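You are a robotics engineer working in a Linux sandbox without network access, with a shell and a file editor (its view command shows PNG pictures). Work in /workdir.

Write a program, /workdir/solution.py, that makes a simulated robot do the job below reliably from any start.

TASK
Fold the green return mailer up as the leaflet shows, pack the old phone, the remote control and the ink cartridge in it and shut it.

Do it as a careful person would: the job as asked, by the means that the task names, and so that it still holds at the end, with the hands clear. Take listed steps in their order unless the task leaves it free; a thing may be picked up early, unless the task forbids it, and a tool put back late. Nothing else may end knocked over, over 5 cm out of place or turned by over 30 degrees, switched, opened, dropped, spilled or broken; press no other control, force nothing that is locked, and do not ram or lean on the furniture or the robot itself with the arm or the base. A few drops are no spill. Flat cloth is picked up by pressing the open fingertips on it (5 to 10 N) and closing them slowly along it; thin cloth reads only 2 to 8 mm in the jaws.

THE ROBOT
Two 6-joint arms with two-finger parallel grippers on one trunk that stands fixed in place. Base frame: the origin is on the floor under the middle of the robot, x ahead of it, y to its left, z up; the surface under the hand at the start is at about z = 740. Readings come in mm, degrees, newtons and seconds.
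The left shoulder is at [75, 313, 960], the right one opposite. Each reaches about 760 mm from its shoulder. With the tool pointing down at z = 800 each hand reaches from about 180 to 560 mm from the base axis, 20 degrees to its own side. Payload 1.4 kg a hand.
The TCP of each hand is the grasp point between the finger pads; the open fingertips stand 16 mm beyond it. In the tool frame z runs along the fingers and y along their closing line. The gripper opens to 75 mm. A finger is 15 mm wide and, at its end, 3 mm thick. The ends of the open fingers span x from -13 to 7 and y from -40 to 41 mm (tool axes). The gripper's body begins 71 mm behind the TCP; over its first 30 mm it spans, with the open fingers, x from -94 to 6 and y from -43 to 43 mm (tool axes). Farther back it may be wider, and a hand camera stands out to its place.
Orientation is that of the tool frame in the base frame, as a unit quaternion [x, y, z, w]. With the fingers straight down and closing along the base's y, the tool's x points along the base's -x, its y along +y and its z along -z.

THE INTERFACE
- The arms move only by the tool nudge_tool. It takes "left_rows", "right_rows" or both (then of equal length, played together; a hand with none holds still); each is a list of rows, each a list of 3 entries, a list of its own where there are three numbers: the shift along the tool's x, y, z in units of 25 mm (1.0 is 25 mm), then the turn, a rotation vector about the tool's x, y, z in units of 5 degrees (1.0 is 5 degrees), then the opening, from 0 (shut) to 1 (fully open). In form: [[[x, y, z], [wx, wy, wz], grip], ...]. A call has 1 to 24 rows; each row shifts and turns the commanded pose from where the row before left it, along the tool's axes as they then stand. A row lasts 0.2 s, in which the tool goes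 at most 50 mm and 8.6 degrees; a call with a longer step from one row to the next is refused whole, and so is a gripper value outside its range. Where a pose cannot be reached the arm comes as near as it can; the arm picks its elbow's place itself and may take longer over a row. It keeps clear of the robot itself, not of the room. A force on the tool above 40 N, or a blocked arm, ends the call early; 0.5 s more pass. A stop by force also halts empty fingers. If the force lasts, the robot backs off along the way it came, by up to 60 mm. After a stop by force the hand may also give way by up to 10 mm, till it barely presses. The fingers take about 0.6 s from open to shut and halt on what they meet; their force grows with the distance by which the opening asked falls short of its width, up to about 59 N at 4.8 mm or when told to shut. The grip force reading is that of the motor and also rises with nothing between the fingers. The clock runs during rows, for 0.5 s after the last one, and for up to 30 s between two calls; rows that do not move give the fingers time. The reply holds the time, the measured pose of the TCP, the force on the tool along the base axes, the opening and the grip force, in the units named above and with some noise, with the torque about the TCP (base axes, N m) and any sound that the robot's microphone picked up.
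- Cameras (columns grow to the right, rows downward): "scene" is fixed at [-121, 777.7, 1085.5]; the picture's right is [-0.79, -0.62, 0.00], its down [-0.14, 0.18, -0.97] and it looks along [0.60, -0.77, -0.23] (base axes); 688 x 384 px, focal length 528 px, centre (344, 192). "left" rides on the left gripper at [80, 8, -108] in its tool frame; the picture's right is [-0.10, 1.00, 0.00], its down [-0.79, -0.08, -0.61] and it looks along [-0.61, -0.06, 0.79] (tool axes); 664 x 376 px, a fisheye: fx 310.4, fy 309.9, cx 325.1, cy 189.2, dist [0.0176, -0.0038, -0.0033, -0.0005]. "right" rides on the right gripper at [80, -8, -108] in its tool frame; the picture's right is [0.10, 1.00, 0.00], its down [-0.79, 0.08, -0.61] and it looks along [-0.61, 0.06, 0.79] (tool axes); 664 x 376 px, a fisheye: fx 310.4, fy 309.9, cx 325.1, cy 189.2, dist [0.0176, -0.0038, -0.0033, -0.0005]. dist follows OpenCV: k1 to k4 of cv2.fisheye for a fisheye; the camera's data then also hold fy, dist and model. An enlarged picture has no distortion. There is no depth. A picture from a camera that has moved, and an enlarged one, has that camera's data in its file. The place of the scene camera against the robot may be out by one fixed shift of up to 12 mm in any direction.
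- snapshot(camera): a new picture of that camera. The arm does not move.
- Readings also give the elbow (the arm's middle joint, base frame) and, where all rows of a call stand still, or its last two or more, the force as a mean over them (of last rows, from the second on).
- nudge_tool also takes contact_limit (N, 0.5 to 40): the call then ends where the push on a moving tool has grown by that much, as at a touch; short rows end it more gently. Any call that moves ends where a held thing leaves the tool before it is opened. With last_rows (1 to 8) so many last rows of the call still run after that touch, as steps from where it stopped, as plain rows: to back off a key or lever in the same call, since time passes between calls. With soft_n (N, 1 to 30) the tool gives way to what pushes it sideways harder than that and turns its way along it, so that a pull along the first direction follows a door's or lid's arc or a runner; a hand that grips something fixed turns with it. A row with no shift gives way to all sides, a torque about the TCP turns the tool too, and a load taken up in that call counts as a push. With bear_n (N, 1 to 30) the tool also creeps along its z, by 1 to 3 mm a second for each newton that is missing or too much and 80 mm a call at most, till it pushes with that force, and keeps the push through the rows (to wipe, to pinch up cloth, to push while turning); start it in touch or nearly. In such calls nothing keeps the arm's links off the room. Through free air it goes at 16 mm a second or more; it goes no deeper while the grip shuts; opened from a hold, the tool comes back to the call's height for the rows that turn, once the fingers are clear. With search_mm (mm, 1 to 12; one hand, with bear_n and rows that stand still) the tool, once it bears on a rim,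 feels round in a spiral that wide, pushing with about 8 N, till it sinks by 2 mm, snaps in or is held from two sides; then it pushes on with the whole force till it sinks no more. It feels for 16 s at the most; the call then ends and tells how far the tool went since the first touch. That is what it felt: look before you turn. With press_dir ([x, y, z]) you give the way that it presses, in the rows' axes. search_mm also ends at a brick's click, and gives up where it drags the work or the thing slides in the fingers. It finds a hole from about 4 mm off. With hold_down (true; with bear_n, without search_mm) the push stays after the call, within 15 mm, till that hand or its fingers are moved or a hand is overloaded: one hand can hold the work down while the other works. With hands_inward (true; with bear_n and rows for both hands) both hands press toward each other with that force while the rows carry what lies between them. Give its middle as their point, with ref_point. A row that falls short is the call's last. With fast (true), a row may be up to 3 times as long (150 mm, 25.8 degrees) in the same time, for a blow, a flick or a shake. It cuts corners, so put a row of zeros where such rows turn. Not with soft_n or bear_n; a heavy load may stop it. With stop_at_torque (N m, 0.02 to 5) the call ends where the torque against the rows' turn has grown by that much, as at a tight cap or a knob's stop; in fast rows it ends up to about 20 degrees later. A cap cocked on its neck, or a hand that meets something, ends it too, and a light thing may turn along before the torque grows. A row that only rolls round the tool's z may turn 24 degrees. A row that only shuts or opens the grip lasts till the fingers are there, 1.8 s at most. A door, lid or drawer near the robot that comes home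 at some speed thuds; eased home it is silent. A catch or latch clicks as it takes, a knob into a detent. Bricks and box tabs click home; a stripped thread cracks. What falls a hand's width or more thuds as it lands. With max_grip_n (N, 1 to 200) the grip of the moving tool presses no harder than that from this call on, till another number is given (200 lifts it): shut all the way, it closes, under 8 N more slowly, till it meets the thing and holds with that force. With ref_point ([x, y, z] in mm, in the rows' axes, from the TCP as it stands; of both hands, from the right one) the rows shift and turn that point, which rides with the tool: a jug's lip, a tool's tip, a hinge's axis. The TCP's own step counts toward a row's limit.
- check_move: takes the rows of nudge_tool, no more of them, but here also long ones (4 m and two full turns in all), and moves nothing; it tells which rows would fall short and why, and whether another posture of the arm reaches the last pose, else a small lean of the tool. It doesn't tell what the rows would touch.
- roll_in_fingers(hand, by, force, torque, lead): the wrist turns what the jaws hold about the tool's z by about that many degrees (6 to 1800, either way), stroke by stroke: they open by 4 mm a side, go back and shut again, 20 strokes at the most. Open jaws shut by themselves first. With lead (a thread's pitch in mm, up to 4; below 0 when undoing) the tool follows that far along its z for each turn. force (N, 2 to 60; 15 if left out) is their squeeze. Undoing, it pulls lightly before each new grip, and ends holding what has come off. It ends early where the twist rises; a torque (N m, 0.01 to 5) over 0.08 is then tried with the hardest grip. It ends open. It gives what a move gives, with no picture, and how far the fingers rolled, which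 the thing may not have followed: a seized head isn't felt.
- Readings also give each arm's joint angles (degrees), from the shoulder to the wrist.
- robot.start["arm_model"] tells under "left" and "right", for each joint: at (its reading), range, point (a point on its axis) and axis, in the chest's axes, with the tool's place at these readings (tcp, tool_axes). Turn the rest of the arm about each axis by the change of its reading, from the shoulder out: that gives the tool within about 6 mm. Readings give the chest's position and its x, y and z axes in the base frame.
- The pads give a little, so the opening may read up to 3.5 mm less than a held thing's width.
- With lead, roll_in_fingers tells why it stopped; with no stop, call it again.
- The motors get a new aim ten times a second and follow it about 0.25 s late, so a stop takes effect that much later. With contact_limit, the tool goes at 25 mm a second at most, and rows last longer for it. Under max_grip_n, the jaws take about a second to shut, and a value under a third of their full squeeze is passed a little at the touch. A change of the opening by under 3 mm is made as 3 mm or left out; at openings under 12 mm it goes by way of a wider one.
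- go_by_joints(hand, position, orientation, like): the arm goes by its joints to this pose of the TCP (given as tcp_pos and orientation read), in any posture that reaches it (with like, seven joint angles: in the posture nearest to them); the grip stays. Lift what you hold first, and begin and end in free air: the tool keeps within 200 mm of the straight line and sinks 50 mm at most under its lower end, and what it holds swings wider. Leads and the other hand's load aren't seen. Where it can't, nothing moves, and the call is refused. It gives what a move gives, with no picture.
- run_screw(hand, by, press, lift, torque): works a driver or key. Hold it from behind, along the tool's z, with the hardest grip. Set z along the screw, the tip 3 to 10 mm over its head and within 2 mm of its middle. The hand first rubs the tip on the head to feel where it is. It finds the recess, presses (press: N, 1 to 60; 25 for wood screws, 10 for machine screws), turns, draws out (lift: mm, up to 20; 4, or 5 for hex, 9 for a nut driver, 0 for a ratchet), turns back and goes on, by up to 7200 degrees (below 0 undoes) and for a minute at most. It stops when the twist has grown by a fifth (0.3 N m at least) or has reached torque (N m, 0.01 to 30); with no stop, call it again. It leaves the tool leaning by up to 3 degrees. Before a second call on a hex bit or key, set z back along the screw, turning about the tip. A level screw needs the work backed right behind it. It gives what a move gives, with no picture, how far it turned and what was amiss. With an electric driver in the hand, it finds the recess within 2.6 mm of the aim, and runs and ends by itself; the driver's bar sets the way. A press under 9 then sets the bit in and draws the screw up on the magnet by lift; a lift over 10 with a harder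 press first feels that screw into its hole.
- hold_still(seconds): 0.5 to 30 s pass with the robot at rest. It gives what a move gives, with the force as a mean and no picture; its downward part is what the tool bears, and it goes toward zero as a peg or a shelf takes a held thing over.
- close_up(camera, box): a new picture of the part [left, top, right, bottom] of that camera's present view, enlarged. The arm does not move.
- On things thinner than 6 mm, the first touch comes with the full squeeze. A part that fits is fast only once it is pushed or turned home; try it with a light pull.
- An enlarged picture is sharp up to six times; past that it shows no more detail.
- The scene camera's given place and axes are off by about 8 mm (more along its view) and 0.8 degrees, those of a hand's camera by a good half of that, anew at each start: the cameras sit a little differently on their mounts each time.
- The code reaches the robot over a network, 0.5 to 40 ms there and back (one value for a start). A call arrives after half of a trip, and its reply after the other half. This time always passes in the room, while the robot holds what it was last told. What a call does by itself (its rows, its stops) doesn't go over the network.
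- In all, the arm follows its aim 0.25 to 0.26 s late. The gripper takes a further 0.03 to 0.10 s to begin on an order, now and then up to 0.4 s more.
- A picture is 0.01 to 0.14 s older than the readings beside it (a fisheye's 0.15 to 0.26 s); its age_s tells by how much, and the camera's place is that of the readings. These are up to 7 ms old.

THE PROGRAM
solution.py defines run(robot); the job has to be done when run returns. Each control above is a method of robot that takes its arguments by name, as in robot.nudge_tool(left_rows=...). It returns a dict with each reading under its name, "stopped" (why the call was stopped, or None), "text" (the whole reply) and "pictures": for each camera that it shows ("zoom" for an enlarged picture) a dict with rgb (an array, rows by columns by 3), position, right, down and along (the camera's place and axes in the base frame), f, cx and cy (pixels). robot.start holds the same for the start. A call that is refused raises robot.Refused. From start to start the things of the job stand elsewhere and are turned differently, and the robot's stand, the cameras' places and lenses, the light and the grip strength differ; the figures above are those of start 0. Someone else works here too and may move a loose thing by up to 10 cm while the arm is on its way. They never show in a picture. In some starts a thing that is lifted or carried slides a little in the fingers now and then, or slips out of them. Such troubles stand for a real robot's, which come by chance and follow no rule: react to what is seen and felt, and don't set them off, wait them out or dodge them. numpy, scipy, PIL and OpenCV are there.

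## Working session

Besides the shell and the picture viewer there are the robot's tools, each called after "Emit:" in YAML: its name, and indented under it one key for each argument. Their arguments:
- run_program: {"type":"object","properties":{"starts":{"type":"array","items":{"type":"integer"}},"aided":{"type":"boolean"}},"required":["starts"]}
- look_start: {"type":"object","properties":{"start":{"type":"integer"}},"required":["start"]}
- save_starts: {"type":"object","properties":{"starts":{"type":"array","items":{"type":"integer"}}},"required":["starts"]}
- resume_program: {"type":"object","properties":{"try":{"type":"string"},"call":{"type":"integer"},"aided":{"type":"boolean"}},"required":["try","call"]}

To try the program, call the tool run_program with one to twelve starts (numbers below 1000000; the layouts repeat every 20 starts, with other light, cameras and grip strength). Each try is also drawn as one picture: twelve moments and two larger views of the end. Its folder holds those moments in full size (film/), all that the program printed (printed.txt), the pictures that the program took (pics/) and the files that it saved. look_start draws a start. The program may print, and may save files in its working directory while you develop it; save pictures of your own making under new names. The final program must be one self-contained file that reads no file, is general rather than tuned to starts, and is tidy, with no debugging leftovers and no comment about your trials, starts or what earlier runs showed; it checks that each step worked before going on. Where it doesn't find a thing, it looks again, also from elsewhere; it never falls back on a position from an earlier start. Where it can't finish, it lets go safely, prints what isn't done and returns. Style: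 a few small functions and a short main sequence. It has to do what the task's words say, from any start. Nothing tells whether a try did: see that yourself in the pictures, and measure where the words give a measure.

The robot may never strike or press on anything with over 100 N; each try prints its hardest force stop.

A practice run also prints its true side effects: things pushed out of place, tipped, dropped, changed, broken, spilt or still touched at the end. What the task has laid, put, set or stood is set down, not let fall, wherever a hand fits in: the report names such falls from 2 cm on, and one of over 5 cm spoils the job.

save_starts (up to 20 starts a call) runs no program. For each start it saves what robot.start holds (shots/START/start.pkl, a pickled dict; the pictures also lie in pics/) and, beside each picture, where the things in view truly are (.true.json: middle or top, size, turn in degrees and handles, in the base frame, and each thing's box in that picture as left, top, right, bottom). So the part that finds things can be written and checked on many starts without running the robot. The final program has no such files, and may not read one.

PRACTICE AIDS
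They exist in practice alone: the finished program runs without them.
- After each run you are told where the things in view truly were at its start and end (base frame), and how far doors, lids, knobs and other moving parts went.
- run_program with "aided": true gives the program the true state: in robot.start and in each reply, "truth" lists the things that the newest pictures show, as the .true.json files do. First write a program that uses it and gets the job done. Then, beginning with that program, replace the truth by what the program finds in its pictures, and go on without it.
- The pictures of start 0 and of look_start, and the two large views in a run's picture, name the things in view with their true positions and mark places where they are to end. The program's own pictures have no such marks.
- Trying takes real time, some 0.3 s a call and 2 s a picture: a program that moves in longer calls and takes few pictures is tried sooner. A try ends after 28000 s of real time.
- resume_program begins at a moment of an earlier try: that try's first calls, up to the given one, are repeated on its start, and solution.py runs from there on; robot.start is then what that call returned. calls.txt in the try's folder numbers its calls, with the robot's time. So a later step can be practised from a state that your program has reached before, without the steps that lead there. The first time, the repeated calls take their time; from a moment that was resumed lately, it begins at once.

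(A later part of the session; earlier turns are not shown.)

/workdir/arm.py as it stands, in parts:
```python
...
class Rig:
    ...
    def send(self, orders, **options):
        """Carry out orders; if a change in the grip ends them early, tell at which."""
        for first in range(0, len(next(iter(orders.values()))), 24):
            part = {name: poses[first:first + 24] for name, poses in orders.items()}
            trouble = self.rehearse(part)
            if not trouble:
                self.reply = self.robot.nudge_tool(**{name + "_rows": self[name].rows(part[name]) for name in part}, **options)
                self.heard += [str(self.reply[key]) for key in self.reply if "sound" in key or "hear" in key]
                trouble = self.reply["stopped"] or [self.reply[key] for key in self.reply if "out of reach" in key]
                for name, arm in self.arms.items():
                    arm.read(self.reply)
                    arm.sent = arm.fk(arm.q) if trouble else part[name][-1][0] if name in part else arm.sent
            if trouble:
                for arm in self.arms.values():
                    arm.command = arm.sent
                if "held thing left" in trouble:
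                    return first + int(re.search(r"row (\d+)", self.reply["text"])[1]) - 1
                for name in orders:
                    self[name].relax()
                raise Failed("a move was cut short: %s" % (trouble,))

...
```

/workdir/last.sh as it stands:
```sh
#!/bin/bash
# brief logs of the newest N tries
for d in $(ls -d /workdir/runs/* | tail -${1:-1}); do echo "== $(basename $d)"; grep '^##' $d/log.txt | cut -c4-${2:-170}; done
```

Emit:
run_program:
  starts: [112,114,108,104,116,118,115,113]
  aided: true

```text
start 112: the program ran to its end; ended at 186 s after 275 calls; force stops 0; side effects: none; picture: runs/086_start112/film.png
truly, at the start (base frame, mm): green return mailer middle [249.0, 7.0, 741.0], turned -91.0 degrees; old phone middle [491.0, -282.0, 748.0], turned 36.0 degrees; green return mailer inside top [253.0, 7.0, 743.0], turned -91.0 degrees; remote control middle [571.0, 182.0, 748.0], turned -111.0 degrees; ink cartridge middle [495.0, 278.0, 748.0], turned 58.0 degrees; green return mailer right back ear middle [338.0, -114.0, 741.0], turned to 0.0 degrees (shut 90.0, open 0.0); green return mailer right outer wall middle [246.0, -128.0, 741.0], turned to -0.0 degrees (shut 90.0, open 0.0); green return mailer right wall top middle [245.0, -167.0, 741.0], turned to 0.0 degrees (shut 90.0, open 0.0); green return mailer back wall middle [342.0, 6.0, 741.0], turned to -0.0 degrees (shut 90.0, open 0.0); green return mailer right lid wing middle [430.0, -110.0, 741.0], turned to 0.0 degrees (shut 90.0, open 0.0); green return mailer right inner wall middle [245.0, -207.0, 741.0], turned to 0.0 degrees (shut 90.0, open 0.0); green return mailer lid middle [433.0, 4.0, 741.0], turned to -0.0 degrees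 (shut 90.0, open 0.0); green return mailer right front ear middle [155.0, -111.0, 741.0], turned to -0.0 degrees (shut 90.0, open 0.0); green return mailer front wall middle [156.0, 9.0, 741.0], turned to -0.0 degrees (shut 90.0, open 0.0); green return mailer left back ear middle [342.0, 126.0, 741.0], turned to 0.0 degrees (shut 90.0, open 0.0); green return mailer tuck flap middle [521.0, 3.0, 741.0], turned to -0.0 degrees (shut 90.0, open 0.0)
truly, at the end (base frame, mm): green return mailer middle [333.0, -17.0, 742.0], turned -113.0 degrees; old phone middle [486.0, -290.0, 748.0], turned 45.0 degrees; green return mailer inside top [337.0, -18.0, 743.0], turned -113.0 degrees; remote control middle [571.0, 182.0, 748.0], turned -111.0 degrees; ink cartridge middle [495.0, 278.0, 748.0], turned 58.0 degrees; green return mailer right inner wall middle [248.0, -213.0, 742.0], turned to -0.0 degrees (shut 90.0, open 0.0); green return mailer right wall top middle [264.0, -177.0, 742.0], turned to 0.4 degrees (shut 90.0, open 0.0); green return mailer left front ear middle [297.0, 130.0, 742.0], turned to 0.0 degrees (shut 90.0, open 0.0); green return mailer left inner wall middle [418.0, 180.0, 742.0], turned to -0.0 degrees (shut 90.0, open 0.0); green return mailer right back ear middle [369.0, -163.0, 742.0], turned to 0.1 degrees (shut 90.0, open 0.0); green return mailer left wall top middle [402.0, 144.0, 742.0], turned to 0.3 degrees (shut 90.0, open 0.0); green return mailer right outer wall middle [279.0, -141.0, 741.0], turned to -0.0 degrees (shut 90.0, open 0.0); green return mailer left outer wall middle [387.0, 107.0, 741.0], turned to -0.0 degrees (shut 90.0, open 0.0); green return mailer right lid wing middle [456.0, -194.0, 742.0], turned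 to 0.2 degrees (shut 90.0, open 0.0); green return mailer right front ear middle [201.0, -91.0, 742.0], turned to 0.0 degrees (shut 90.0, open 0.0); green return mailer front wall middle [248.0, 20.0, 742.0], turned to 0.0 degrees (shut 90.0, open 0.0)
truly, parts that move: green return mailer right back ear turns from 90 (shut) to 0 (open) degrees: 0 at the start, 0 to 0.1 on the way, 0.1 at the end; green return mailer right outer wall turns from 90 (shut) to 0 (open) degrees: -0 at the start, -0 to -0 on the way, -0 at the end; green return mailer right wall top turns from 90 (shut) to 0 (open) degrees: 0 at the start, 0 to 0.4 on the way, 0.4 at the end; green return mailer back wall turns from 90 (shut) to 0 (open) degrees: -0 at the start, -0 to -0 on the way, 0 at the end; green return mailer right lid wing turns from 90 (shut) to 0 (open) degrees: 0 at the start, 0 to 0.2 on the way, 0.2 at the end; green return mailer right inner wall turns from 90 (shut) to 0 (open) degrees: 0 at the start, 0 to 0 on the way, -0 at the end; green return mailer lid turns from 90 (shut) to 0 (open) degrees: -0 at the start, -0 to -0 on the way, 0 at the end; green return mailer right front ear turns from 90 (shut) to 0 (open) degrees: -0 at the start, -0 to -0 on the way, 0 at the end

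start 114: the program ran to its end; ended at 1538 s after 1604 calls; force stops 0; side effects: none; picture: runs/086_start114/film.png
truly, at the start (base frame, mm): green return mailer middle [347.0, -88.0, 741.0], turned -109.0 degrees; old phone middle [657.0, -249.0, 748.0], turned -16.0 degrees; green return mailer inside top [351.0, -89.0, 743.0], turned -109.0 degrees; remote control middle [639.0, 39.0, 748.0], turned 158.0 degrees; ink cartridge middle [544.0, 209.0, 748.0], turned 110.0 degrees; green return mailer right outer wall middle [302.0, -215.0, 741.0], turned to -0.0 degrees (shut 90.0, open 0.0); green return mailer left front ear middle [301.0, 56.0, 741.0], turned to -0.0 degrees (shut 90.0, open 0.0); green return mailer right front ear middle [221.0, -170.0, 741.0], turned to -0.0 degrees (shut 90.0, open 0.0); green return mailer front wall middle [260.0, -57.0, 741.0], turned to -0.0 degrees (shut 90.0, open 0.0); green return mailer right wall top middle [289.0, -253.0, 741.0], turned to 0.0 degrees (shut 90.0, open 0.0); green return mailer right back ear middle [394.0, -232.0, 741.0], turned to 0.0 degrees (shut 90.0, open 0.0); green return mailer back wall middle [435.0, -119.0, 741.0], turned to -0.0 degrees (shut 90.0, open 0.0); green return mailer right inner wall middle [276.0, -290.0, 741.0], turned to 0.0 degrees (shut 90.0, open 0.0); green return mailer left outer wall middle [392.0, 40.0, 741.0], turned to -0.0 degrees (shut 90.0, open 0.0); green return mailer left wall top middle [406.0, 77.0, 741.0], turned to 0.0 degrees (shut 90.0, open 0.0); green return mailer left inner wall middle [419.0, 114.0, 741.0], turned to 0.0 degrees (shut 90.0, open 0.0)
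truly, at the end (base frame, mm): green return mailer middle [308.0, -230.0, 741.0], turned -65.0 degrees; old phone middle [322.0, -233.0, 751.0], turned 18.0 degrees; remote control middle [305.0, -228.0, 783.0], turned -165.0 degrees; ink cartridge middle [313.0, -229.0, 767.0], turned 16.0 degrees; green return mailer right lid wing middle [374.0, -304.0, 867.0], turned to 71.6 degrees (shut 90.0, open 0.0); green return mailer tuck flap middle [324.0, -222.0, 923.0], turned to 88.0 degrees (shut 90.0, open 0.0); green return mailer right wall top middle [348.0, -316.0, 814.0], turned to 93.9 degrees (shut 90.0, open 0.0); green return mailer lid middle [357.0, -207.0, 869.0], turned to 3.8 degrees (shut 90.0, open 0.0); green return mailer right outer wall middle [350.0, -319.0, 778.0], turned to 89.6 degrees (shut 90.0, open 0.0); green return mailer front wall middle [257.0, -254.0, 778.0], turned to 89.7 degrees (shut 90.0, open 0.0); green return mailer left lid wing middle [296.0, -139.0, 867.0], turned to 89.2 degrees (shut 90.0, open 0.0); green return mailer back wall middle [360.0, -206.0, 778.0], turned to 89.4 degrees (shut 90.0, open 0.0); green return mailer left wall top middle [268.0, -143.0, 815.0], turned to 87.7 degrees (shut 90.0, open 0.0); green return mailer left inner wall middle [269.0, -147.0, 779.0], turned to 91.8 degrees (shut 90.0, open 0.0); green return mailer left outer wall middle [266.0, -140.0, 778.0], turned to 89.6 degrees (shut 90.0, open 0.0)
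truly, parts that move: green return mailer right outer wall turns from 90 (shut) to 0 (open) degrees: -0 at the start, -0.1 to 90.4 on the way, 89.6 at the end; green return mailer left front ear turns from 90 (shut) to 0 (open) degrees: -0 at the start, -7.3 to 151.1 on the way, 89.5 at the end; green return mailer right front ear turns from 90 (shut) to 0 (open) degrees: -0 at the start, -7.3 to 149.8 on the way, 89.5 at the end; green return mailer front wall turns from 90 (shut) to 0 (open) degrees: -0 at the start, -0 to 138.7 on the way, 89.7 at the end; green return mailer right wall top turns from 90 (shut) to 0 (open) degrees: 0 at the start, -0.6 to 95.2 on the way, 93.9 at the end; green return mailer right back ear turns from 90 (shut) to 0 (open) degrees: 0 at the start, 0 to 150.2 on the way, 89.5 at the end; green return mailer back wall turns from 90 (shut) to 0 (open) degrees: -0 at the start, -0.1 to 91.1 on the way, 89.4 at the end; green return mailer right inner wall turns from 90 (shut) to 0 (open) degrees: 0 at the start, -0.1 to 136 on the way, 85.2 at the end

start 108: the program ran to its end; ended at 1273 s after 1334 calls; force stops 0; side effects: none; picture: runs/086_start108/film.png
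truly, at the start (base frame, mm): green return mailer middle [300.0, -52.0, 741.0], turned -96.0 degrees; old phone middle [430.0, -414.0, 748.0], turned -105.0 degrees; green return mailer inside top [304.0, -53.0, 743.0], turned -96.0 degrees; remote control middle [564.0, 163.0, 748.0], turned -142.0 degrees; ink cartridge middle [450.0, 211.0, 748.0], turned -149.0 degrees; green return mailer right back ear middle [378.0, -182.0, 741.0], turned to 0.0 degrees (shut 90.0, open 0.0); green return mailer right outer wall middle [286.0, -187.0, 741.0], turned to -0.0 degrees (shut 90.0, open 0.0); green return mailer right wall top middle [281.0, -226.0, 741.0], turned to 0.0 degrees (shut 90.0, open 0.0); green return mailer back wall middle [393.0, -62.0, 741.0], turned to -0.0 degrees (shut 90.0, open 0.0); green return mailer right lid wing middle [471.0, -185.0, 741.0], turned to 0.0 degrees (shut 90.0, open 0.0); green return mailer right inner wall middle [277.0, -265.0, 741.0], turned to 0.0 degrees (shut 90.0, open 0.0); green return mailer lid middle [483.0, -72.0, 741.0], turned to -0.0 degrees (shut 90.0, open 0.0); green return mailer right front ear middle [196.0, -162.0, 741.0], turned to -0.0 degrees (shut 90.0, open 0.0); bottle cap middle [528.0, 547.0, 734.0], turned -4.0 degrees; green return mailer front wall middle [208.0, -43.0, 741.0], turned to -0.0 degrees (shut 90.0, open 0.0); bottle cap middle [528.0, 422.0, 734.0], turned -94.0 degrees
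truly, at the end (base frame, mm): green return mailer left wall top middle [354.0, 35.0, 815.0], turned to 89.2 degrees (shut 90.0, open 0.0); green return mailer right wall top middle [375.0, -154.0, 815.0], turned to 89.4 degrees (shut 90.0, open 0.0); green return mailer left outer wall middle [354.0, 38.0, 778.0], turned to 89.6 degrees (shut 90.0, open 0.0); green return mailer left lid wing middle [357.0, 27.0, 785.0], turned to 89.4 degrees (shut 90.0, open 0.0); green return mailer left inner wall middle [355.0, 31.0, 779.0], turned to 90.2 degrees (shut 90.0, open 0.0); green return mailer right outer wall middle [375.0, -158.0, 778.0], turned to 89.6 degrees (shut 90.0, open 0.0); green return mailer right inner wall middle [374.0, -151.0, 779.0], turned to 90.1 degrees (shut 90.0, open 0.0); green return mailer lid middle [365.0, -60.0, 812.0], turned to 91.4 degrees (shut 90.0, open 0.0); green return mailer front wall middle [308.0, -66.0, 778.0], turned to 89.3 degrees (shut 90.0, open 0.0); bottle cap middle [528.0, 422.0, 734.0], turned -94.0 degrees
truly, parts that move: green return mailer right back ear turns from 90 (shut) to 0 (open) degrees: 0 at the start, 0 to 155.3 on the way, 89.5 at the end; green return mailer right outer wall turns from 90 (shut) to 0 (open) degrees: -0 at the start, -0.1 to 90.4 on the way, 89.6 at the end; green return mailer right wall top turns from 90 (shut) to 0 (open) degrees: 0 at the start, -0.6 to 92.4 on the way, 89.4 at the end; green return mailer back wall turns from 90 (shut) to 0 (open) degrees: -0 at the start, -0.1 to 91.1 on the way, 91 at the end; green return mailer right lid wing turns from 90 (shut) to 0 (open) degrees: 0 at the start, 0 to 153.9 on the way, 92 at the end; green return mailer right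 inner wall turns from 90 (shut) to 0 (open) degrees: 0 at the start, -0.1 to 134.5 on the way, 90.1 at the end; green return mailer lid turns from 90 (shut) to 0 (open) degrees: -0 at the start, -22.9 to 91.4 on the way, 91.4 at the end; green return mailer right front ear turns from 90 (shut) to 0 (open) degrees: -0 at the start, -4.8 to 150.5 on the way, 89.5 at the end

start 104: the program ran to its end; ended at 1153 s after 1226 calls; force stops 0; side effects: return box flap is still touched; return box right dust is still touched; picture: runs/086_start104/film.png
truly, at the start (base frame, mm): green return mailer middle [380.0, -180.0, 741.0], turned -65.0 degrees; old phone middle [570.0, -357.0, 748.0], turned -164.0 degrees; green return mailer inside top [384.0, -178.0, 743.0], turned -65.0 degrees; remote control middle [659.0, 109.0, 748.0], turned -158.0 degrees; ink cartridge middle [497.0, 125.0, 748.0], turned -62.0 degrees; green return mailer front wall middle [296.0, -219.0, 741.0], turned to -0.0 degrees (shut 90.0, open 0.0); green return mailer right front ear middle [347.0, -327.0, 741.0], turned to -0.0 degrees (shut 90.0, open 0.0); green return mailer left inner wall middle [290.0, 15.0, 741.0], turned to 0.0 degrees (shut 90.0, open 0.0); green return mailer left wall top middle [307.0, -21.0, 741.0], turned to 0.0 degrees (shut 90.0, open 0.0); green return mailer right outer wall middle [437.0, -302.0, 741.0], turned to -0.0 degrees (shut 90.0, open 0.0); green return mailer left front ear middle [247.0, -109.0, 741.0], turned to -0.0 degrees (shut 90.0, open 0.0); green return mailer left outer wall middle [324.0, -57.0, 741.0], turned to -0.0 degrees (shut 90.0, open 0.0); green return mailer right wall top middle [454.0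, -339.0, 741.0], turned to 0.0 degrees (shut 90.0, open 0.0); green return mailer back wall middle [465.0, -141.0, 741.0], turned to -0.0 degrees (shut 90.0, open 0.0); green return mailer left back ear middle [413.0, -32.0, 741.0], turned to 0.0 degrees (shut 90.0, open 0.0); green return mailer right back ear middle [514.0, -251.0, 741.0], turned to 0.0 degrees (shut 90.0, open 0.0)
truly, at the end (base frame, mm): green return mailer middle [376.0, -60.0, 742.0], turned -90.0 degrees; old phone middle [392.0, -72.0, 751.0], turned -180.0 degrees; green return mailer inside top [380.0, -60.0, 743.0], turned -90.0 degrees; remote control middle [384.0, -70.0, 783.0], turned 179.0 degrees; ink cartridge middle [381.0, -71.0, 767.0], turned 177.0 degrees; green return mailer right lid wing middle [417.0, -125.0, 869.0], turned to 148.3 degrees (shut 90.0, open 0.0); green return mailer lid middle [432.0, -61.0, 869.0], turned to 1.1 degrees (shut 90.0, open 0.0); green return mailer tuck flap middle [430.0, -61.0, 957.0], turned to -0.3 degrees (shut 90.0, open 0.0); green return mailer left lid wing middle [405.0, 26.0, 868.0], turned to 90.7 degrees (shut 90.0, open 0.0); green return mailer right wall top middle [375.0, -156.0, 815.0], turned to 89.1 degrees (shut 90.0, open 0.0); green return mailer back wall middle [433.0, -61.0, 778.0], turned to 89.9 degrees (shut 90.0, open 0.0); green return mailer right inner wall middle [375.0, -152.0, 779.0], turned to 90.3 degrees (shut 90.0, open 0.0); green return mailer right outer wall middle [375.0, -159.0, 778.0], turned to 89.6 degrees (shut 90.0, open 0.0); green return mailer front wall middle [320.0, -60.0, 778.0], turned to 90.4 degrees (shut 90.0, open 0.0); green return mailer left wall top middle [377.0, 35.0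, 815.0], turned to 88.7 degrees (shut 90.0, open 0.0); green return mailer left inner wall middle [377.0, 31.0, 779.0], turned to 90.7 degrees (shut 90.0, open 0.0)
truly, parts that move: green return mailer front wall turns from 90 (shut) to 0 (open) degrees: -0 at the start, -0 to 137.7 on the way, 90.4 at the end; green return mailer right front ear turns from 90 (shut) to 0 (open) degrees: -0 at the start, -5.5 to 150.2 on the way, 89.5 at the end; green return mailer left inner wall turns from 90 (shut) to 0 (open) degrees: 0 at the start, 0 to 134.5 on the way, 90.7 at the end; green return mailer left wall top turns from 90 (shut) to 0 (open) degrees: 0 at the start, -0.5 to 90.3 on the way, 88.7 at the end; green return mailer right outer wall turns from 90 (shut) to 0 (open) degrees: -0 at the start, -0.1 to 90.4 on the way, 89.6 at the end; green return mailer left front ear turns from 90 (shut) to 0 (open) degrees: -0 at the start, -5.5 to 151.6 on the way, 89.5 at the end; green return mailer left outer wall turns from 90 (shut) to 0 (open) degrees: -0 at the start, -0.2 to 90.4 on the way, 89.6 at the end; green return mailer right wall top turns from 90 (shut) to 0 (open) degrees: 0 at the start, -0.5 to 91 on the way, 89.1 at the end

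start 116: the program ran to its end; ended at 1154 s after 1216 calls; force stops 0; side effects: return box flap is still touched; return box right dust is still touched; picture: runs/086_start116/film.png
truly, at the start (base frame, mm): green return mailer middle [374.0, -157.0, 741.0], turned -74.0 degrees; old phone middle [514.0, -398.0, 748.0], turned 128.0 degrees; green return mailer inside top [378.0, -155.0, 743.0], turned -74.0 degrees; remote control middle [582.0, 76.0, 748.0], turned 66.0 degrees; ink cartridge middle [478.0, 102.0, 748.0], turned -3.0 degrees; green return mailer right front ear middle [318.0, -297.0, 741.0], turned to -0.0 degrees (shut 90.0, open 0.0); green return mailer front wall middle [285.0, -181.0, 741.0], turned to -0.0 degrees (shut 90.0, open 0.0); green return mailer right outer wall middle [411.0, -287.0, 741.0], turned to -0.0 degrees (shut 90.0, open 0.0); green return mailer right wall top middle [421.0, -325.0, 741.0], turned to 0.0 degrees (shut 90.0, open 0.0); bottle cap middle [578.0, 497.0, 734.0], turned -4.0 degrees; green return mailer right inner wall middle [432.0, -363.0, 741.0], turned to 0.0 degrees (shut 90.0, open 0.0); bottle cap middle [578.0, 372.0, 734.0], turned -94.0 degrees; green return mailer right back ear middle [495.0, -248.0, 741.0], turned to 0.0 degrees (shut 90.0, open 0.0); green return mailer left front ear middle [254.0, -65.0, 741.0], turned to -0.0 degrees (shut 90.0, open 0.0); green return mailer back wall middle [464.0, -132.0, 741.0], turned to -0.0 degrees (shut 90.0, open 0.0); microfibre cloth middle [704.0, 489.0, 951.0], its own corners [[538.0, 659.0, 951.0], [536.0, 335.0, 952.0], [859.0, 327.0, 951.0], [861.0, 650.0, 953.0]], 100% lying open
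truly, at the end (base frame, mm): green return mailer middle [380.0, -92.0, 741.0], turned -91.0 degrees; old phone middle [393.0, -100.0, 751.0], turned -180.0 degrees; remote control middle [393.0, -93.0, 783.0], turned -1.0 degrees; ink cartridge middle [393.0, -93.0, 767.0], turned 1.0 degrees; green return mailer right lid wing middle [411.0, -164.0, 869.0], turned to 124.3 degrees (shut 90.0, open 0.0); green return mailer lid middle [436.0, -93.0, 869.0], turned to 0.5 degrees (shut 90.0, open 0.0); green return mailer tuck flap middle [434.0, -93.0, 957.0], turned to 0.4 degrees (shut 90.0, open 0.0); green return mailer right wall top middle [378.0, -187.0, 815.0], turned to 87.9 degrees (shut 90.0, open 0.0); green return mailer left lid wing middle [411.0, -7.0, 869.0], turned to 92.3 degrees (shut 90.0, open 0.0); green return mailer right inner wall middle [378.0, -183.0, 779.0], turned to 91.6 degrees (shut 90.0, open 0.0); green return mailer right outer wall middle [377.0, -190.0, 778.0], turned to 89.6 degrees (shut 90.0, open 0.0); green return mailer back wall middle [436.0, -93.0, 778.0], turned to 90.1 degrees (shut 90.0, open 0.0); green return mailer front wall middle [323.0, -91.0, 778.0], turned to 90.0 degrees (shut 90.0, open 0.0); green return mailer left wall top middle [382.0, 3.0, 815.0], turned to 89.8 degrees (shut 90.0, open 0.0); green return mailer left inner wall middle [382.0, -1.0, 779.0], turned to 89.6 degrees (shut 90.0, open 0.0); green return mailer left outer wall middle [382.0, 7.0, 778.0], turned to 89.6 degrees (shut 90.0, open 0.0)
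truly, parts that move: green return mailer right front ear turns from 90 (shut) to 0 (open) degrees: -0 at the start, -4.4 to 150.4 on the way, 89.5 at the end; green return mailer front wall turns from 90 (shut) to 0 (open) degrees: -0 at the start, -0 to 137.1 on the way, 90 at the end; green return mailer right outer wall turns from 90 (shut) to 0 (open) degrees: -0 at the start, -0.1 to 90.3 on the way, 89.6 at the end; green return mailer right wall top turns from 90 (shut) to 0 (open) degrees: 0 at the start, -0.6 to 90.3 on the way, 87.9 at the end; green return mailer right inner wall turns from 90 (shut) to 0 (open) degrees: 0 at the start, 0 to 133.9 on the way, 91.6 at the end; green return mailer right back ear turns from 90 (shut) to 0 (open) degrees: 0 at the start, 0 to 153.8 on the way, 89.5 at the end; green return mailer left front ear turns from 90 (shut) to 0 (open) degrees: -0 at the start, -4.4 to 151.1 on the way, 89.5 at the end; green return mailer back wall turns from 90 (shut) to 0 (open) degrees: -0 at the start, -0.1 to 91 on the way, 90.1 at the end

start 118: the program ran to its end; ended at 1434 s after 1525 calls; force stops 1, the hardest at 40 N; side effects: none; picture: runs/086_start118/film.png
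truly, at the start (base frame, mm): green return mailer middle [267.0, 46.0, 741.0], turned -107.0 degrees; old phone middle [564.0, -188.0, 748.0], turned 130.0 degrees; green return mailer inside top [271.0, 45.0, 743.0], turned -107.0 degrees; remote control middle [485.0, 232.0, 748.0], turned 145.0 degrees; ink cartridge middle [597.0, 147.0, 748.0], turned -93.0 degrees; green return mailer left wall top middle [317.0, 214.0, 741.0], turned to 0.0 degrees (shut 90.0, open 0.0); green return mailer right back ear middle [320.0, -95.0, 741.0], turned to 0.0 degrees (shut 90.0, open 0.0); green return mailer left inner wall middle [328.0, 251.0, 741.0], turned to 0.0 degrees (shut 90.0, open 0.0); green return mailer left outer wall middle [305.0, 176.0, 741.0], turned to -0.0 degrees (shut 90.0, open 0.0); green return mailer right outer wall middle [228.0, -83.0, 741.0], turned to -0.0 degrees (shut 90.0, open 0.0); green return mailer right lid wing middle [411.0, -116.0, 741.0], turned to 0.0 degrees (shut 90.0, open 0.0); green return mailer left back ear middle [389.0, 135.0, 741.0], turned to 0.0 degrees (shut 90.0, open 0.0); green return mailer right wall top middle [217.0, -121.0, 741.0], turned to 0.0 degrees (shut 90.0, open 0.0); green return mailer back wall middle [356.0, 20.0, 741.0], turned to -0.0 degrees (shut 90.0, open 0.0); green return mailer left front ear middle [213.0, 188.0, 741.0], turned to -0.0 degrees (shut 90.0, open 0.0); green return mailer right inner wall middle [206.0, -159.0, 741.0], turned to 0.0 degrees (shut 90.0, open 0.0)
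truly, at the end (base frame, mm): green return mailer left wall top middle [360.0, 67.0, 815.0], turned to 88.2 degrees (shut 90.0, open 0.0); green return mailer right wall top middle [372.0, -123.0, 815.0], turned to 88.5 degrees (shut 90.0, open 0.0); green return mailer left outer wall middle [360.0, 70.0, 778.0], turned to 89.6 degrees (shut 90.0, open 0.0); green return mailer right outer wall middle [372.0, -126.0, 778.0], turned to 89.6 degrees (shut 90.0, open 0.0); green return mailer left inner wall middle [360.0, 63.0, 779.0], turned to 91.2 degrees (shut 90.0, open 0.0); green return mailer right inner wall middle [371.0, -119.0, 779.0], turned to 90.9 degrees (shut 90.0, open 0.0); green return mailer lid middle [366.0, -28.0, 812.0], turned to 91.4 degrees (shut 90.0, open 0.0); green return mailer front wall middle [309.0, -31.0, 778.0], turned to 89.3 degrees (shut 90.0, open 0.0); bottle cap middle [528.0, 522.0, 734.0], turned -94.0 degrees
truly, parts that move: green return mailer left wall top turns from 90 (shut) to 0 (open) degrees: 0 at the start, -0.5 to 90.2 on the way, 88.2 at the end; green return mailer right back ear turns from 90 (shut) to 0 (open) degrees: 0 at the start, -0.1 to 149.8 on the way, 89.5 at the end; green return mailer left inner wall turns from 90 (shut) to 0 (open) degrees: 0 at the start, 0 to 138.6 on the way, 91.2 at the end; green return mailer left outer wall turns from 90 (shut) to 0 (open) degrees: -0 at the start, -0.2 to 90.4 on the way, 89.6 at the end; green return mailer right outer wall turns from 90 (shut) to 0 (open) degrees: -0 at the start, -0.1 to 90.4 on the way, 89.6 at the end; green return mailer right lid wing turns from 90 (shut) to 0 (open) degrees: 0 at the start, -1.2 to 154.8 on the way, 92.5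 at the end; green return mailer left back ear turns from 90 (shut) to 0 (open) degrees: 0 at the start, -0.2 to 154.7 on the way, 89.5 at the end; green return mailer right wall top turns from 90 (shut) to 0 (open) degrees: 0 at the start, -0.4 to 91 on the way, 88.5 at the end

start 115: the program ran to its end; ended at 1336 s after 1362 calls; force stops 0; side effects: none; picture: runs/086_start115/film.png
truly, at the start (base frame, mm): green return mailer middle [414.0, -30.0, 741.0], turned -116.0 degrees; old phone middle [620.0, -393.0, 748.0], turned -48.0 degrees; green return mailer inside top [418.0, -32.0, 743.0], turned -116.0 degrees; remote control middle [630.0, 152.0, 748.0], turned 88.0 degrees; ink cartridge middle [626.0, 258.0, 748.0], turned 100.0 degrees; green return mailer right wall top middle [337.0, -187.0, 741.0], turned to 0.0 degrees (shut 90.0, open 0.0); green return mailer right outer wall middle [355.0, -151.0, 741.0], turned to -0.0 degrees (shut 90.0, open 0.0); green return mailer right inner wall middle [319.0, -222.0, 741.0], turned to 0.0 degrees (shut 90.0, open 0.0); green return mailer right back ear middle [443.0, -179.0, 741.0], turned to 0.0 degrees (shut 90.0, open 0.0); green return mailer right front ear middle [279.0, -97.0, 741.0], turned to -0.0 degrees (shut 90.0, open 0.0); green return mailer right lid wing middle [529.0, -214.0, 741.0], turned to 0.0 degrees (shut 90.0, open 0.0); green return mailer back wall middle [498.0, -72.0, 741.0], turned to -0.0 degrees (shut 90.0, open 0.0); green return mailer front wall middle [331.0, 11.0, 741.0], turned to -0.0 degrees (shut 90.0, open 0.0); green return mailer lid middle [580.0, -112.0, 741.0], turned to -0.0 degrees (shut 90.0, open 0.0); bottle cap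 middle [628.0, 472.0, 734.0], turned -94.0 degrees; green return mailer left back ear middle [550.0, 37.0, 741.0], turned to 0.0 degrees (shut 90.0, open 0.0)
truly, at the end (base frame, mm): green return mailer left wall top middle [358.0, 64.0, 815.0], turned to 87.8 degrees (shut 90.0, open 0.0); green return mailer right wall top middle [369.0, -126.0, 815.0], turned to 89.8 degrees (shut 90.0, open 0.0); green return mailer left outer wall middle [358.0, 68.0, 778.0], turned to 89.6 degrees (shut 90.0, open 0.0); green return mailer right outer wall middle [369.0, -129.0, 778.0], turned to 89.6 degrees (shut 90.0, open 0.0); green return mailer left lid wing middle [361.0, 55.0, 785.0], turned to 91.5 degrees (shut 90.0, open 0.0); green return mailer left inner wall middle [358.0, 60.0, 779.0], turned to 91.6 degrees (shut 90.0, open 0.0); green return mailer right inner wall middle [369.0, -122.0, 779.0], turned to 89.7 degrees (shut 90.0, open 0.0); green return mailer lid middle [364.0, -31.0, 812.0], turned to 91.4 degrees (shut 90.0, open 0.0); green return mailer front wall middle [307.0, -34.0, 778.0], turned to 89.3 degrees (shut 90.0, open 0.0)
truly, parts that move: green return mailer right wall top turns from 90 (shut) to 0 (open) degrees: 0 at the start, -0.5 to 91.4 on the way, 89.8 at the end; green return mailer right outer wall turns from 90 (shut) to 0 (open) degrees: -0 at the start, -0.1 to 90.4 on the way, 89.6 at the end; green return mailer right inner wall turns from 90 (shut) to 0 (open) degrees: 0 at the start, -0.1 to 139 on the way, 89.7 at the end; green return mailer right back ear turns from 90 (shut) to 0 (open) degrees: 0 at the start, 0 to 153 on the way, 89.5 at the end; green return mailer right front ear turns from 90 (shut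) to 0 (open) degrees: -0 at the start, -4.8 to 150.3 on the way, 89.5 at the end; green return mailer right lid wing turns from 90 (shut) to 0 (open) degrees: 0 at the start, 0 to 156.1 on the way, 93.3 at the end; green return mailer back wall turns from 90 (shut) to 0 (open) degrees: -0 at the start, -0.1 to 91.1 on the way, 91 at the end; green return mailer front wall turns from 90 (shut) to 0 (open) degrees: -0 at the start, -0 to 137.3 on the way, 89.3 at the end

start 113: the program ran to its end; ended at 1003 s after 1068 calls; force stops 0; side effects: none; picture: runs/086_start113/film.png
truly, at the start (base frame, mm): green return mailer middle [357.0, -55.0, 741.0], turned -72.0 degrees; old phone middle [597.0, -285.0, 748.0], turned -162.0 degrees; green return mailer inside top [361.0, -54.0, 743.0], turned -72.0 degrees; remote control middle [613.0, 179.0, 748.0], turned 102.0 degrees; green return mailer front wall middle [269.0, -85.0, 741.0], turned to -0.0 degrees (shut 90.0, open 0.0); green return mailer right front ear middle [308.0, -198.0, 741.0], turned to -0.0 degrees (shut 90.0, open 0.0); green return mailer right outer wall middle [400.0, -183.0, 741.0], turned to -0.0 degrees (shut 90.0, open 0.0); green return mailer right wall top middle [412.0, -221.0, 741.0], turned to 0.0 degrees (shut 90.0, open 0.0); green return mailer back wall middle [446.0, -26.0, 741.0], turned to -0.0 degrees (shut 90.0, open 0.0); green return mailer left front ear middle [232.0, 30.0, 741.0], turned to -0.0 degrees (shut 90.0, open 0.0); green return mailer right back ear middle [482.0, -140.0, 741.0], turned to 0.0 degrees (shut 90.0, open 0.0); green return mailer left outer wall middle [315.0, 73.0, 741.0], turned to -0.0 degrees (shut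 90.0, open 0.0); green return mailer right inner wall middle [425.0, -259.0, 741.0], turned to 0.0 degrees (shut 90.0, open 0.0); green return mailer left back ear middle [406.0, 88.0, 741.0], turned to 0.0 degrees (shut 90.0, open 0.0); green return mailer left wall top middle [302.0, 111.0, 741.0], turned to 0.0 degrees (shut 90.0, open 0.0); green return mailer lid middle [532.0, 3.0, 741.0], turned to -0.0 degrees (shut 90.0, open 0.0)
truly, at the end (base frame, mm): green return mailer middle [368.0, -2.0, 741.0], turned -86.0 degrees; old phone middle [383.0, -12.0, 751.0], turned -175.0 degrees; green return mailer inside top [372.0, -2.0, 743.0], turned -86.0 degrees; remote control middle [382.0, -4.0, 767.0], turned 5.0 degrees; ink cartridge middle [744.0, 264.0, 748.0], turned 149.0 degrees; green return mailer left lid wing middle [417.0, 116.0, 869.0], turned to 0.1 degrees (shut 90.0, open 0.0); green return mailer right lid wing middle [435.0, -111.0, 869.0], turned to -1.1 degrees (shut 90.0, open 0.0); green return mailer left wall top middle [361.0, 93.0, 815.0], turned to 88.9 degrees (shut 90.0, open 0.0); green return mailer right wall top middle [375.0, -97.0, 815.0], turned to 89.2 degrees (shut 90.0, open 0.0); green return mailer left outer wall middle [360.0, 96.0, 778.0], turned to 89.6 degrees (shut 90.0, open 0.0); green return mailer tuck flap middle [427.0, 3.0, 957.0], turned to 0.0 degrees (shut 90.0, open 0.0); green return mailer right front ear middle [344.0, -99.0, 777.0], turned to 89.5 degrees (shut 90.0, open 0.0); green return mailer left inner wall middle [361.0, 89.0, 779.0], turned to 90.5 degrees (shut 90.0, open 0.0); green return mailer right outer wall middle [376.0, -100.0, 778.0], turned to 89.6 degrees (shut 90.0,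 open 0.0); green return mailer right inner wall middle [375.0, -93.0, 779.0], turned to 90.2 degrees (shut 90.0, open 0.0); green return mailer lid middle [426.0, 3.0, 869.0], turned to -0.4 degrees (shut 90.0, open 0.0)
truly, parts that move: green return mailer front wall turns from 90 (shut) to 0 (open) degrees: -0 at the start, -0 to 137.5 on the way, 89.1 at the end; green return mailer right front ear turns from 90 (shut) to 0 (open) degrees: -0 at the start, -5.1 to 150.3 on the way, 89.5 at the end; green return mailer right outer wall turns from 90 (shut) to 0 (open) degrees: -0 at the start, -0.2 to 90.3 on the way, 89.6 at the end; green return mailer right wall top turns from 90 (shut) to 0 (open) degrees: 0 at the start, -0.5 to 91.8 on the way, 89.2 at the end; green return mailer back wall turns from 90 (shut) to 0 (open) degrees: -0 at the start, -0.1 to 91.2 on the way, 89.5 at the end; green return mailer left front ear turns from 90 (shut) to 0 (open) degrees: -0 at the start, -5.1 to 150.2 on the way, 89.5 at the end; green return mailer right back ear turns from 90 (shut) to 0 (open) degrees: 0 at the start, 0 to 153.3 on the way, 89.5 at the end; green return mailer left outer wall turns from 90 (shut) to 0 (open) degrees: -0 at the start, -0.2 to 90.4 on the way, 89.6 at the end
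```

```bash
cd /workdir && ./last.sh 8 400 | grep -a "^==\|END\|FAILED\|SAY\|Error\|^!" | sed "s/[':,{}]//g; s/a move was cut short//" | cut -c1-170
```

```text
== 086_start104
! crease_wing<close [right hand out of reach approached as far as the arm can row 2 (row 2 the arm would mee]
SAY creasing the right wing  [row 2 (row 2 the arm would meet the other arm; short by 4.0 mm and 0.0 degrees)]
! let_go<back_off [right hand out of reach approached as far as the arm can row 2 (row 2 the arm would mee]
FAILED it found no way there; nothing moved [(close 1611) (attempt 790) (back_off 806)]
== 086_start108
END rbe 90 ro 90 rt 89 B 91 rw 92 ri 90 Lid 91 rfe 90 F 89 lfe 90 lo 90 li 90 lt 89 lbe 90 lw 89 Tuck 88
== 086_start112
SAY folding the front wall  [(right 10 11 row 10 the arm would meet the other arm; short by 11.0 mm and 0.0 degrees; another posture 
SAY folding the front wall  [(right 10 11 row 10 the arm would meet the other arm; short by 12.0 mm and 1.0 degrees; another posture 
SAY folding the front wall  [(right 10 row 10 the arm would meet the other arm; short by 11.0 mm and 0.0 degrees; another posture of t
SAY folding the front wall  [(right 10 row 10 the arm would meet the other arm; short by 11.0 mm and 0.0 degrees; another posture of t
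FAILED folding the front wall [(crease_flaps 1113) (attempt 792) (check 23)]
== 086_start113
FAILED the mailer is not to be seen as it should be [(pack 1486) (track 1714) (track 778)]
== 086_start114
SAY packing the old phone the old phone is not where it was seen
SAY creasing the right wing  [(right 2 row 2 the arm would meet the other arm; short by 4.0 mm and 0.0 degrees; no clear posture reach
SAY shutting the lid the left hand cannot reach [ 316. -184.  954.]
SAY shutting the lid the left hand cannot reach [ 295. -231.  894.]
FAILED shutting the lid [(close 1615) (attempt 792) (check 23)]
== 086_start115
END rt 90 ro 90 ri 90 rbe 90 rfe 90 rw 93 B 91 F 89 Lid 91 lbe 90 lfe 90 lo 90 li 92 lt 88 lw 92 Tuck 88
== 086_start116
! crease_wing<close [right hand out of reach approached as far as the arm can row 3 (row 3 the arm would mee]
SAY creasing the right wing  [row 3 (row 3 the arm would meet the other arm; short by 4.0 mm and 0.0 degrees)]
! let_go<back_off [right hand out of reach approached as far as the arm can row 3 (row 3 the arm would mee]
FAILED it found no way there; nothing moved [(close 1611) (attempt 790) (back_off 806)]
== 086_start118
SAY folding the left back ear the flap did not come up
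SAY folding the left back ear the flap did not come up
! prise<start [stopped in row 3 (right hand) the force on the tool passed its limit at 40 N (the reading]
SAY folding the right back ear  stopped in row 3 (right hand) the force on the tool passed its limit at 40 N (the readings are from after the
END lt 88 rbe 90 li 91 lo 90 ro 90 rw 92 lbe 90 rt 88 B 91 lfe 90 ri 91 lw 91 F 89 Lid 91 rfe 90 Tuck 88
```

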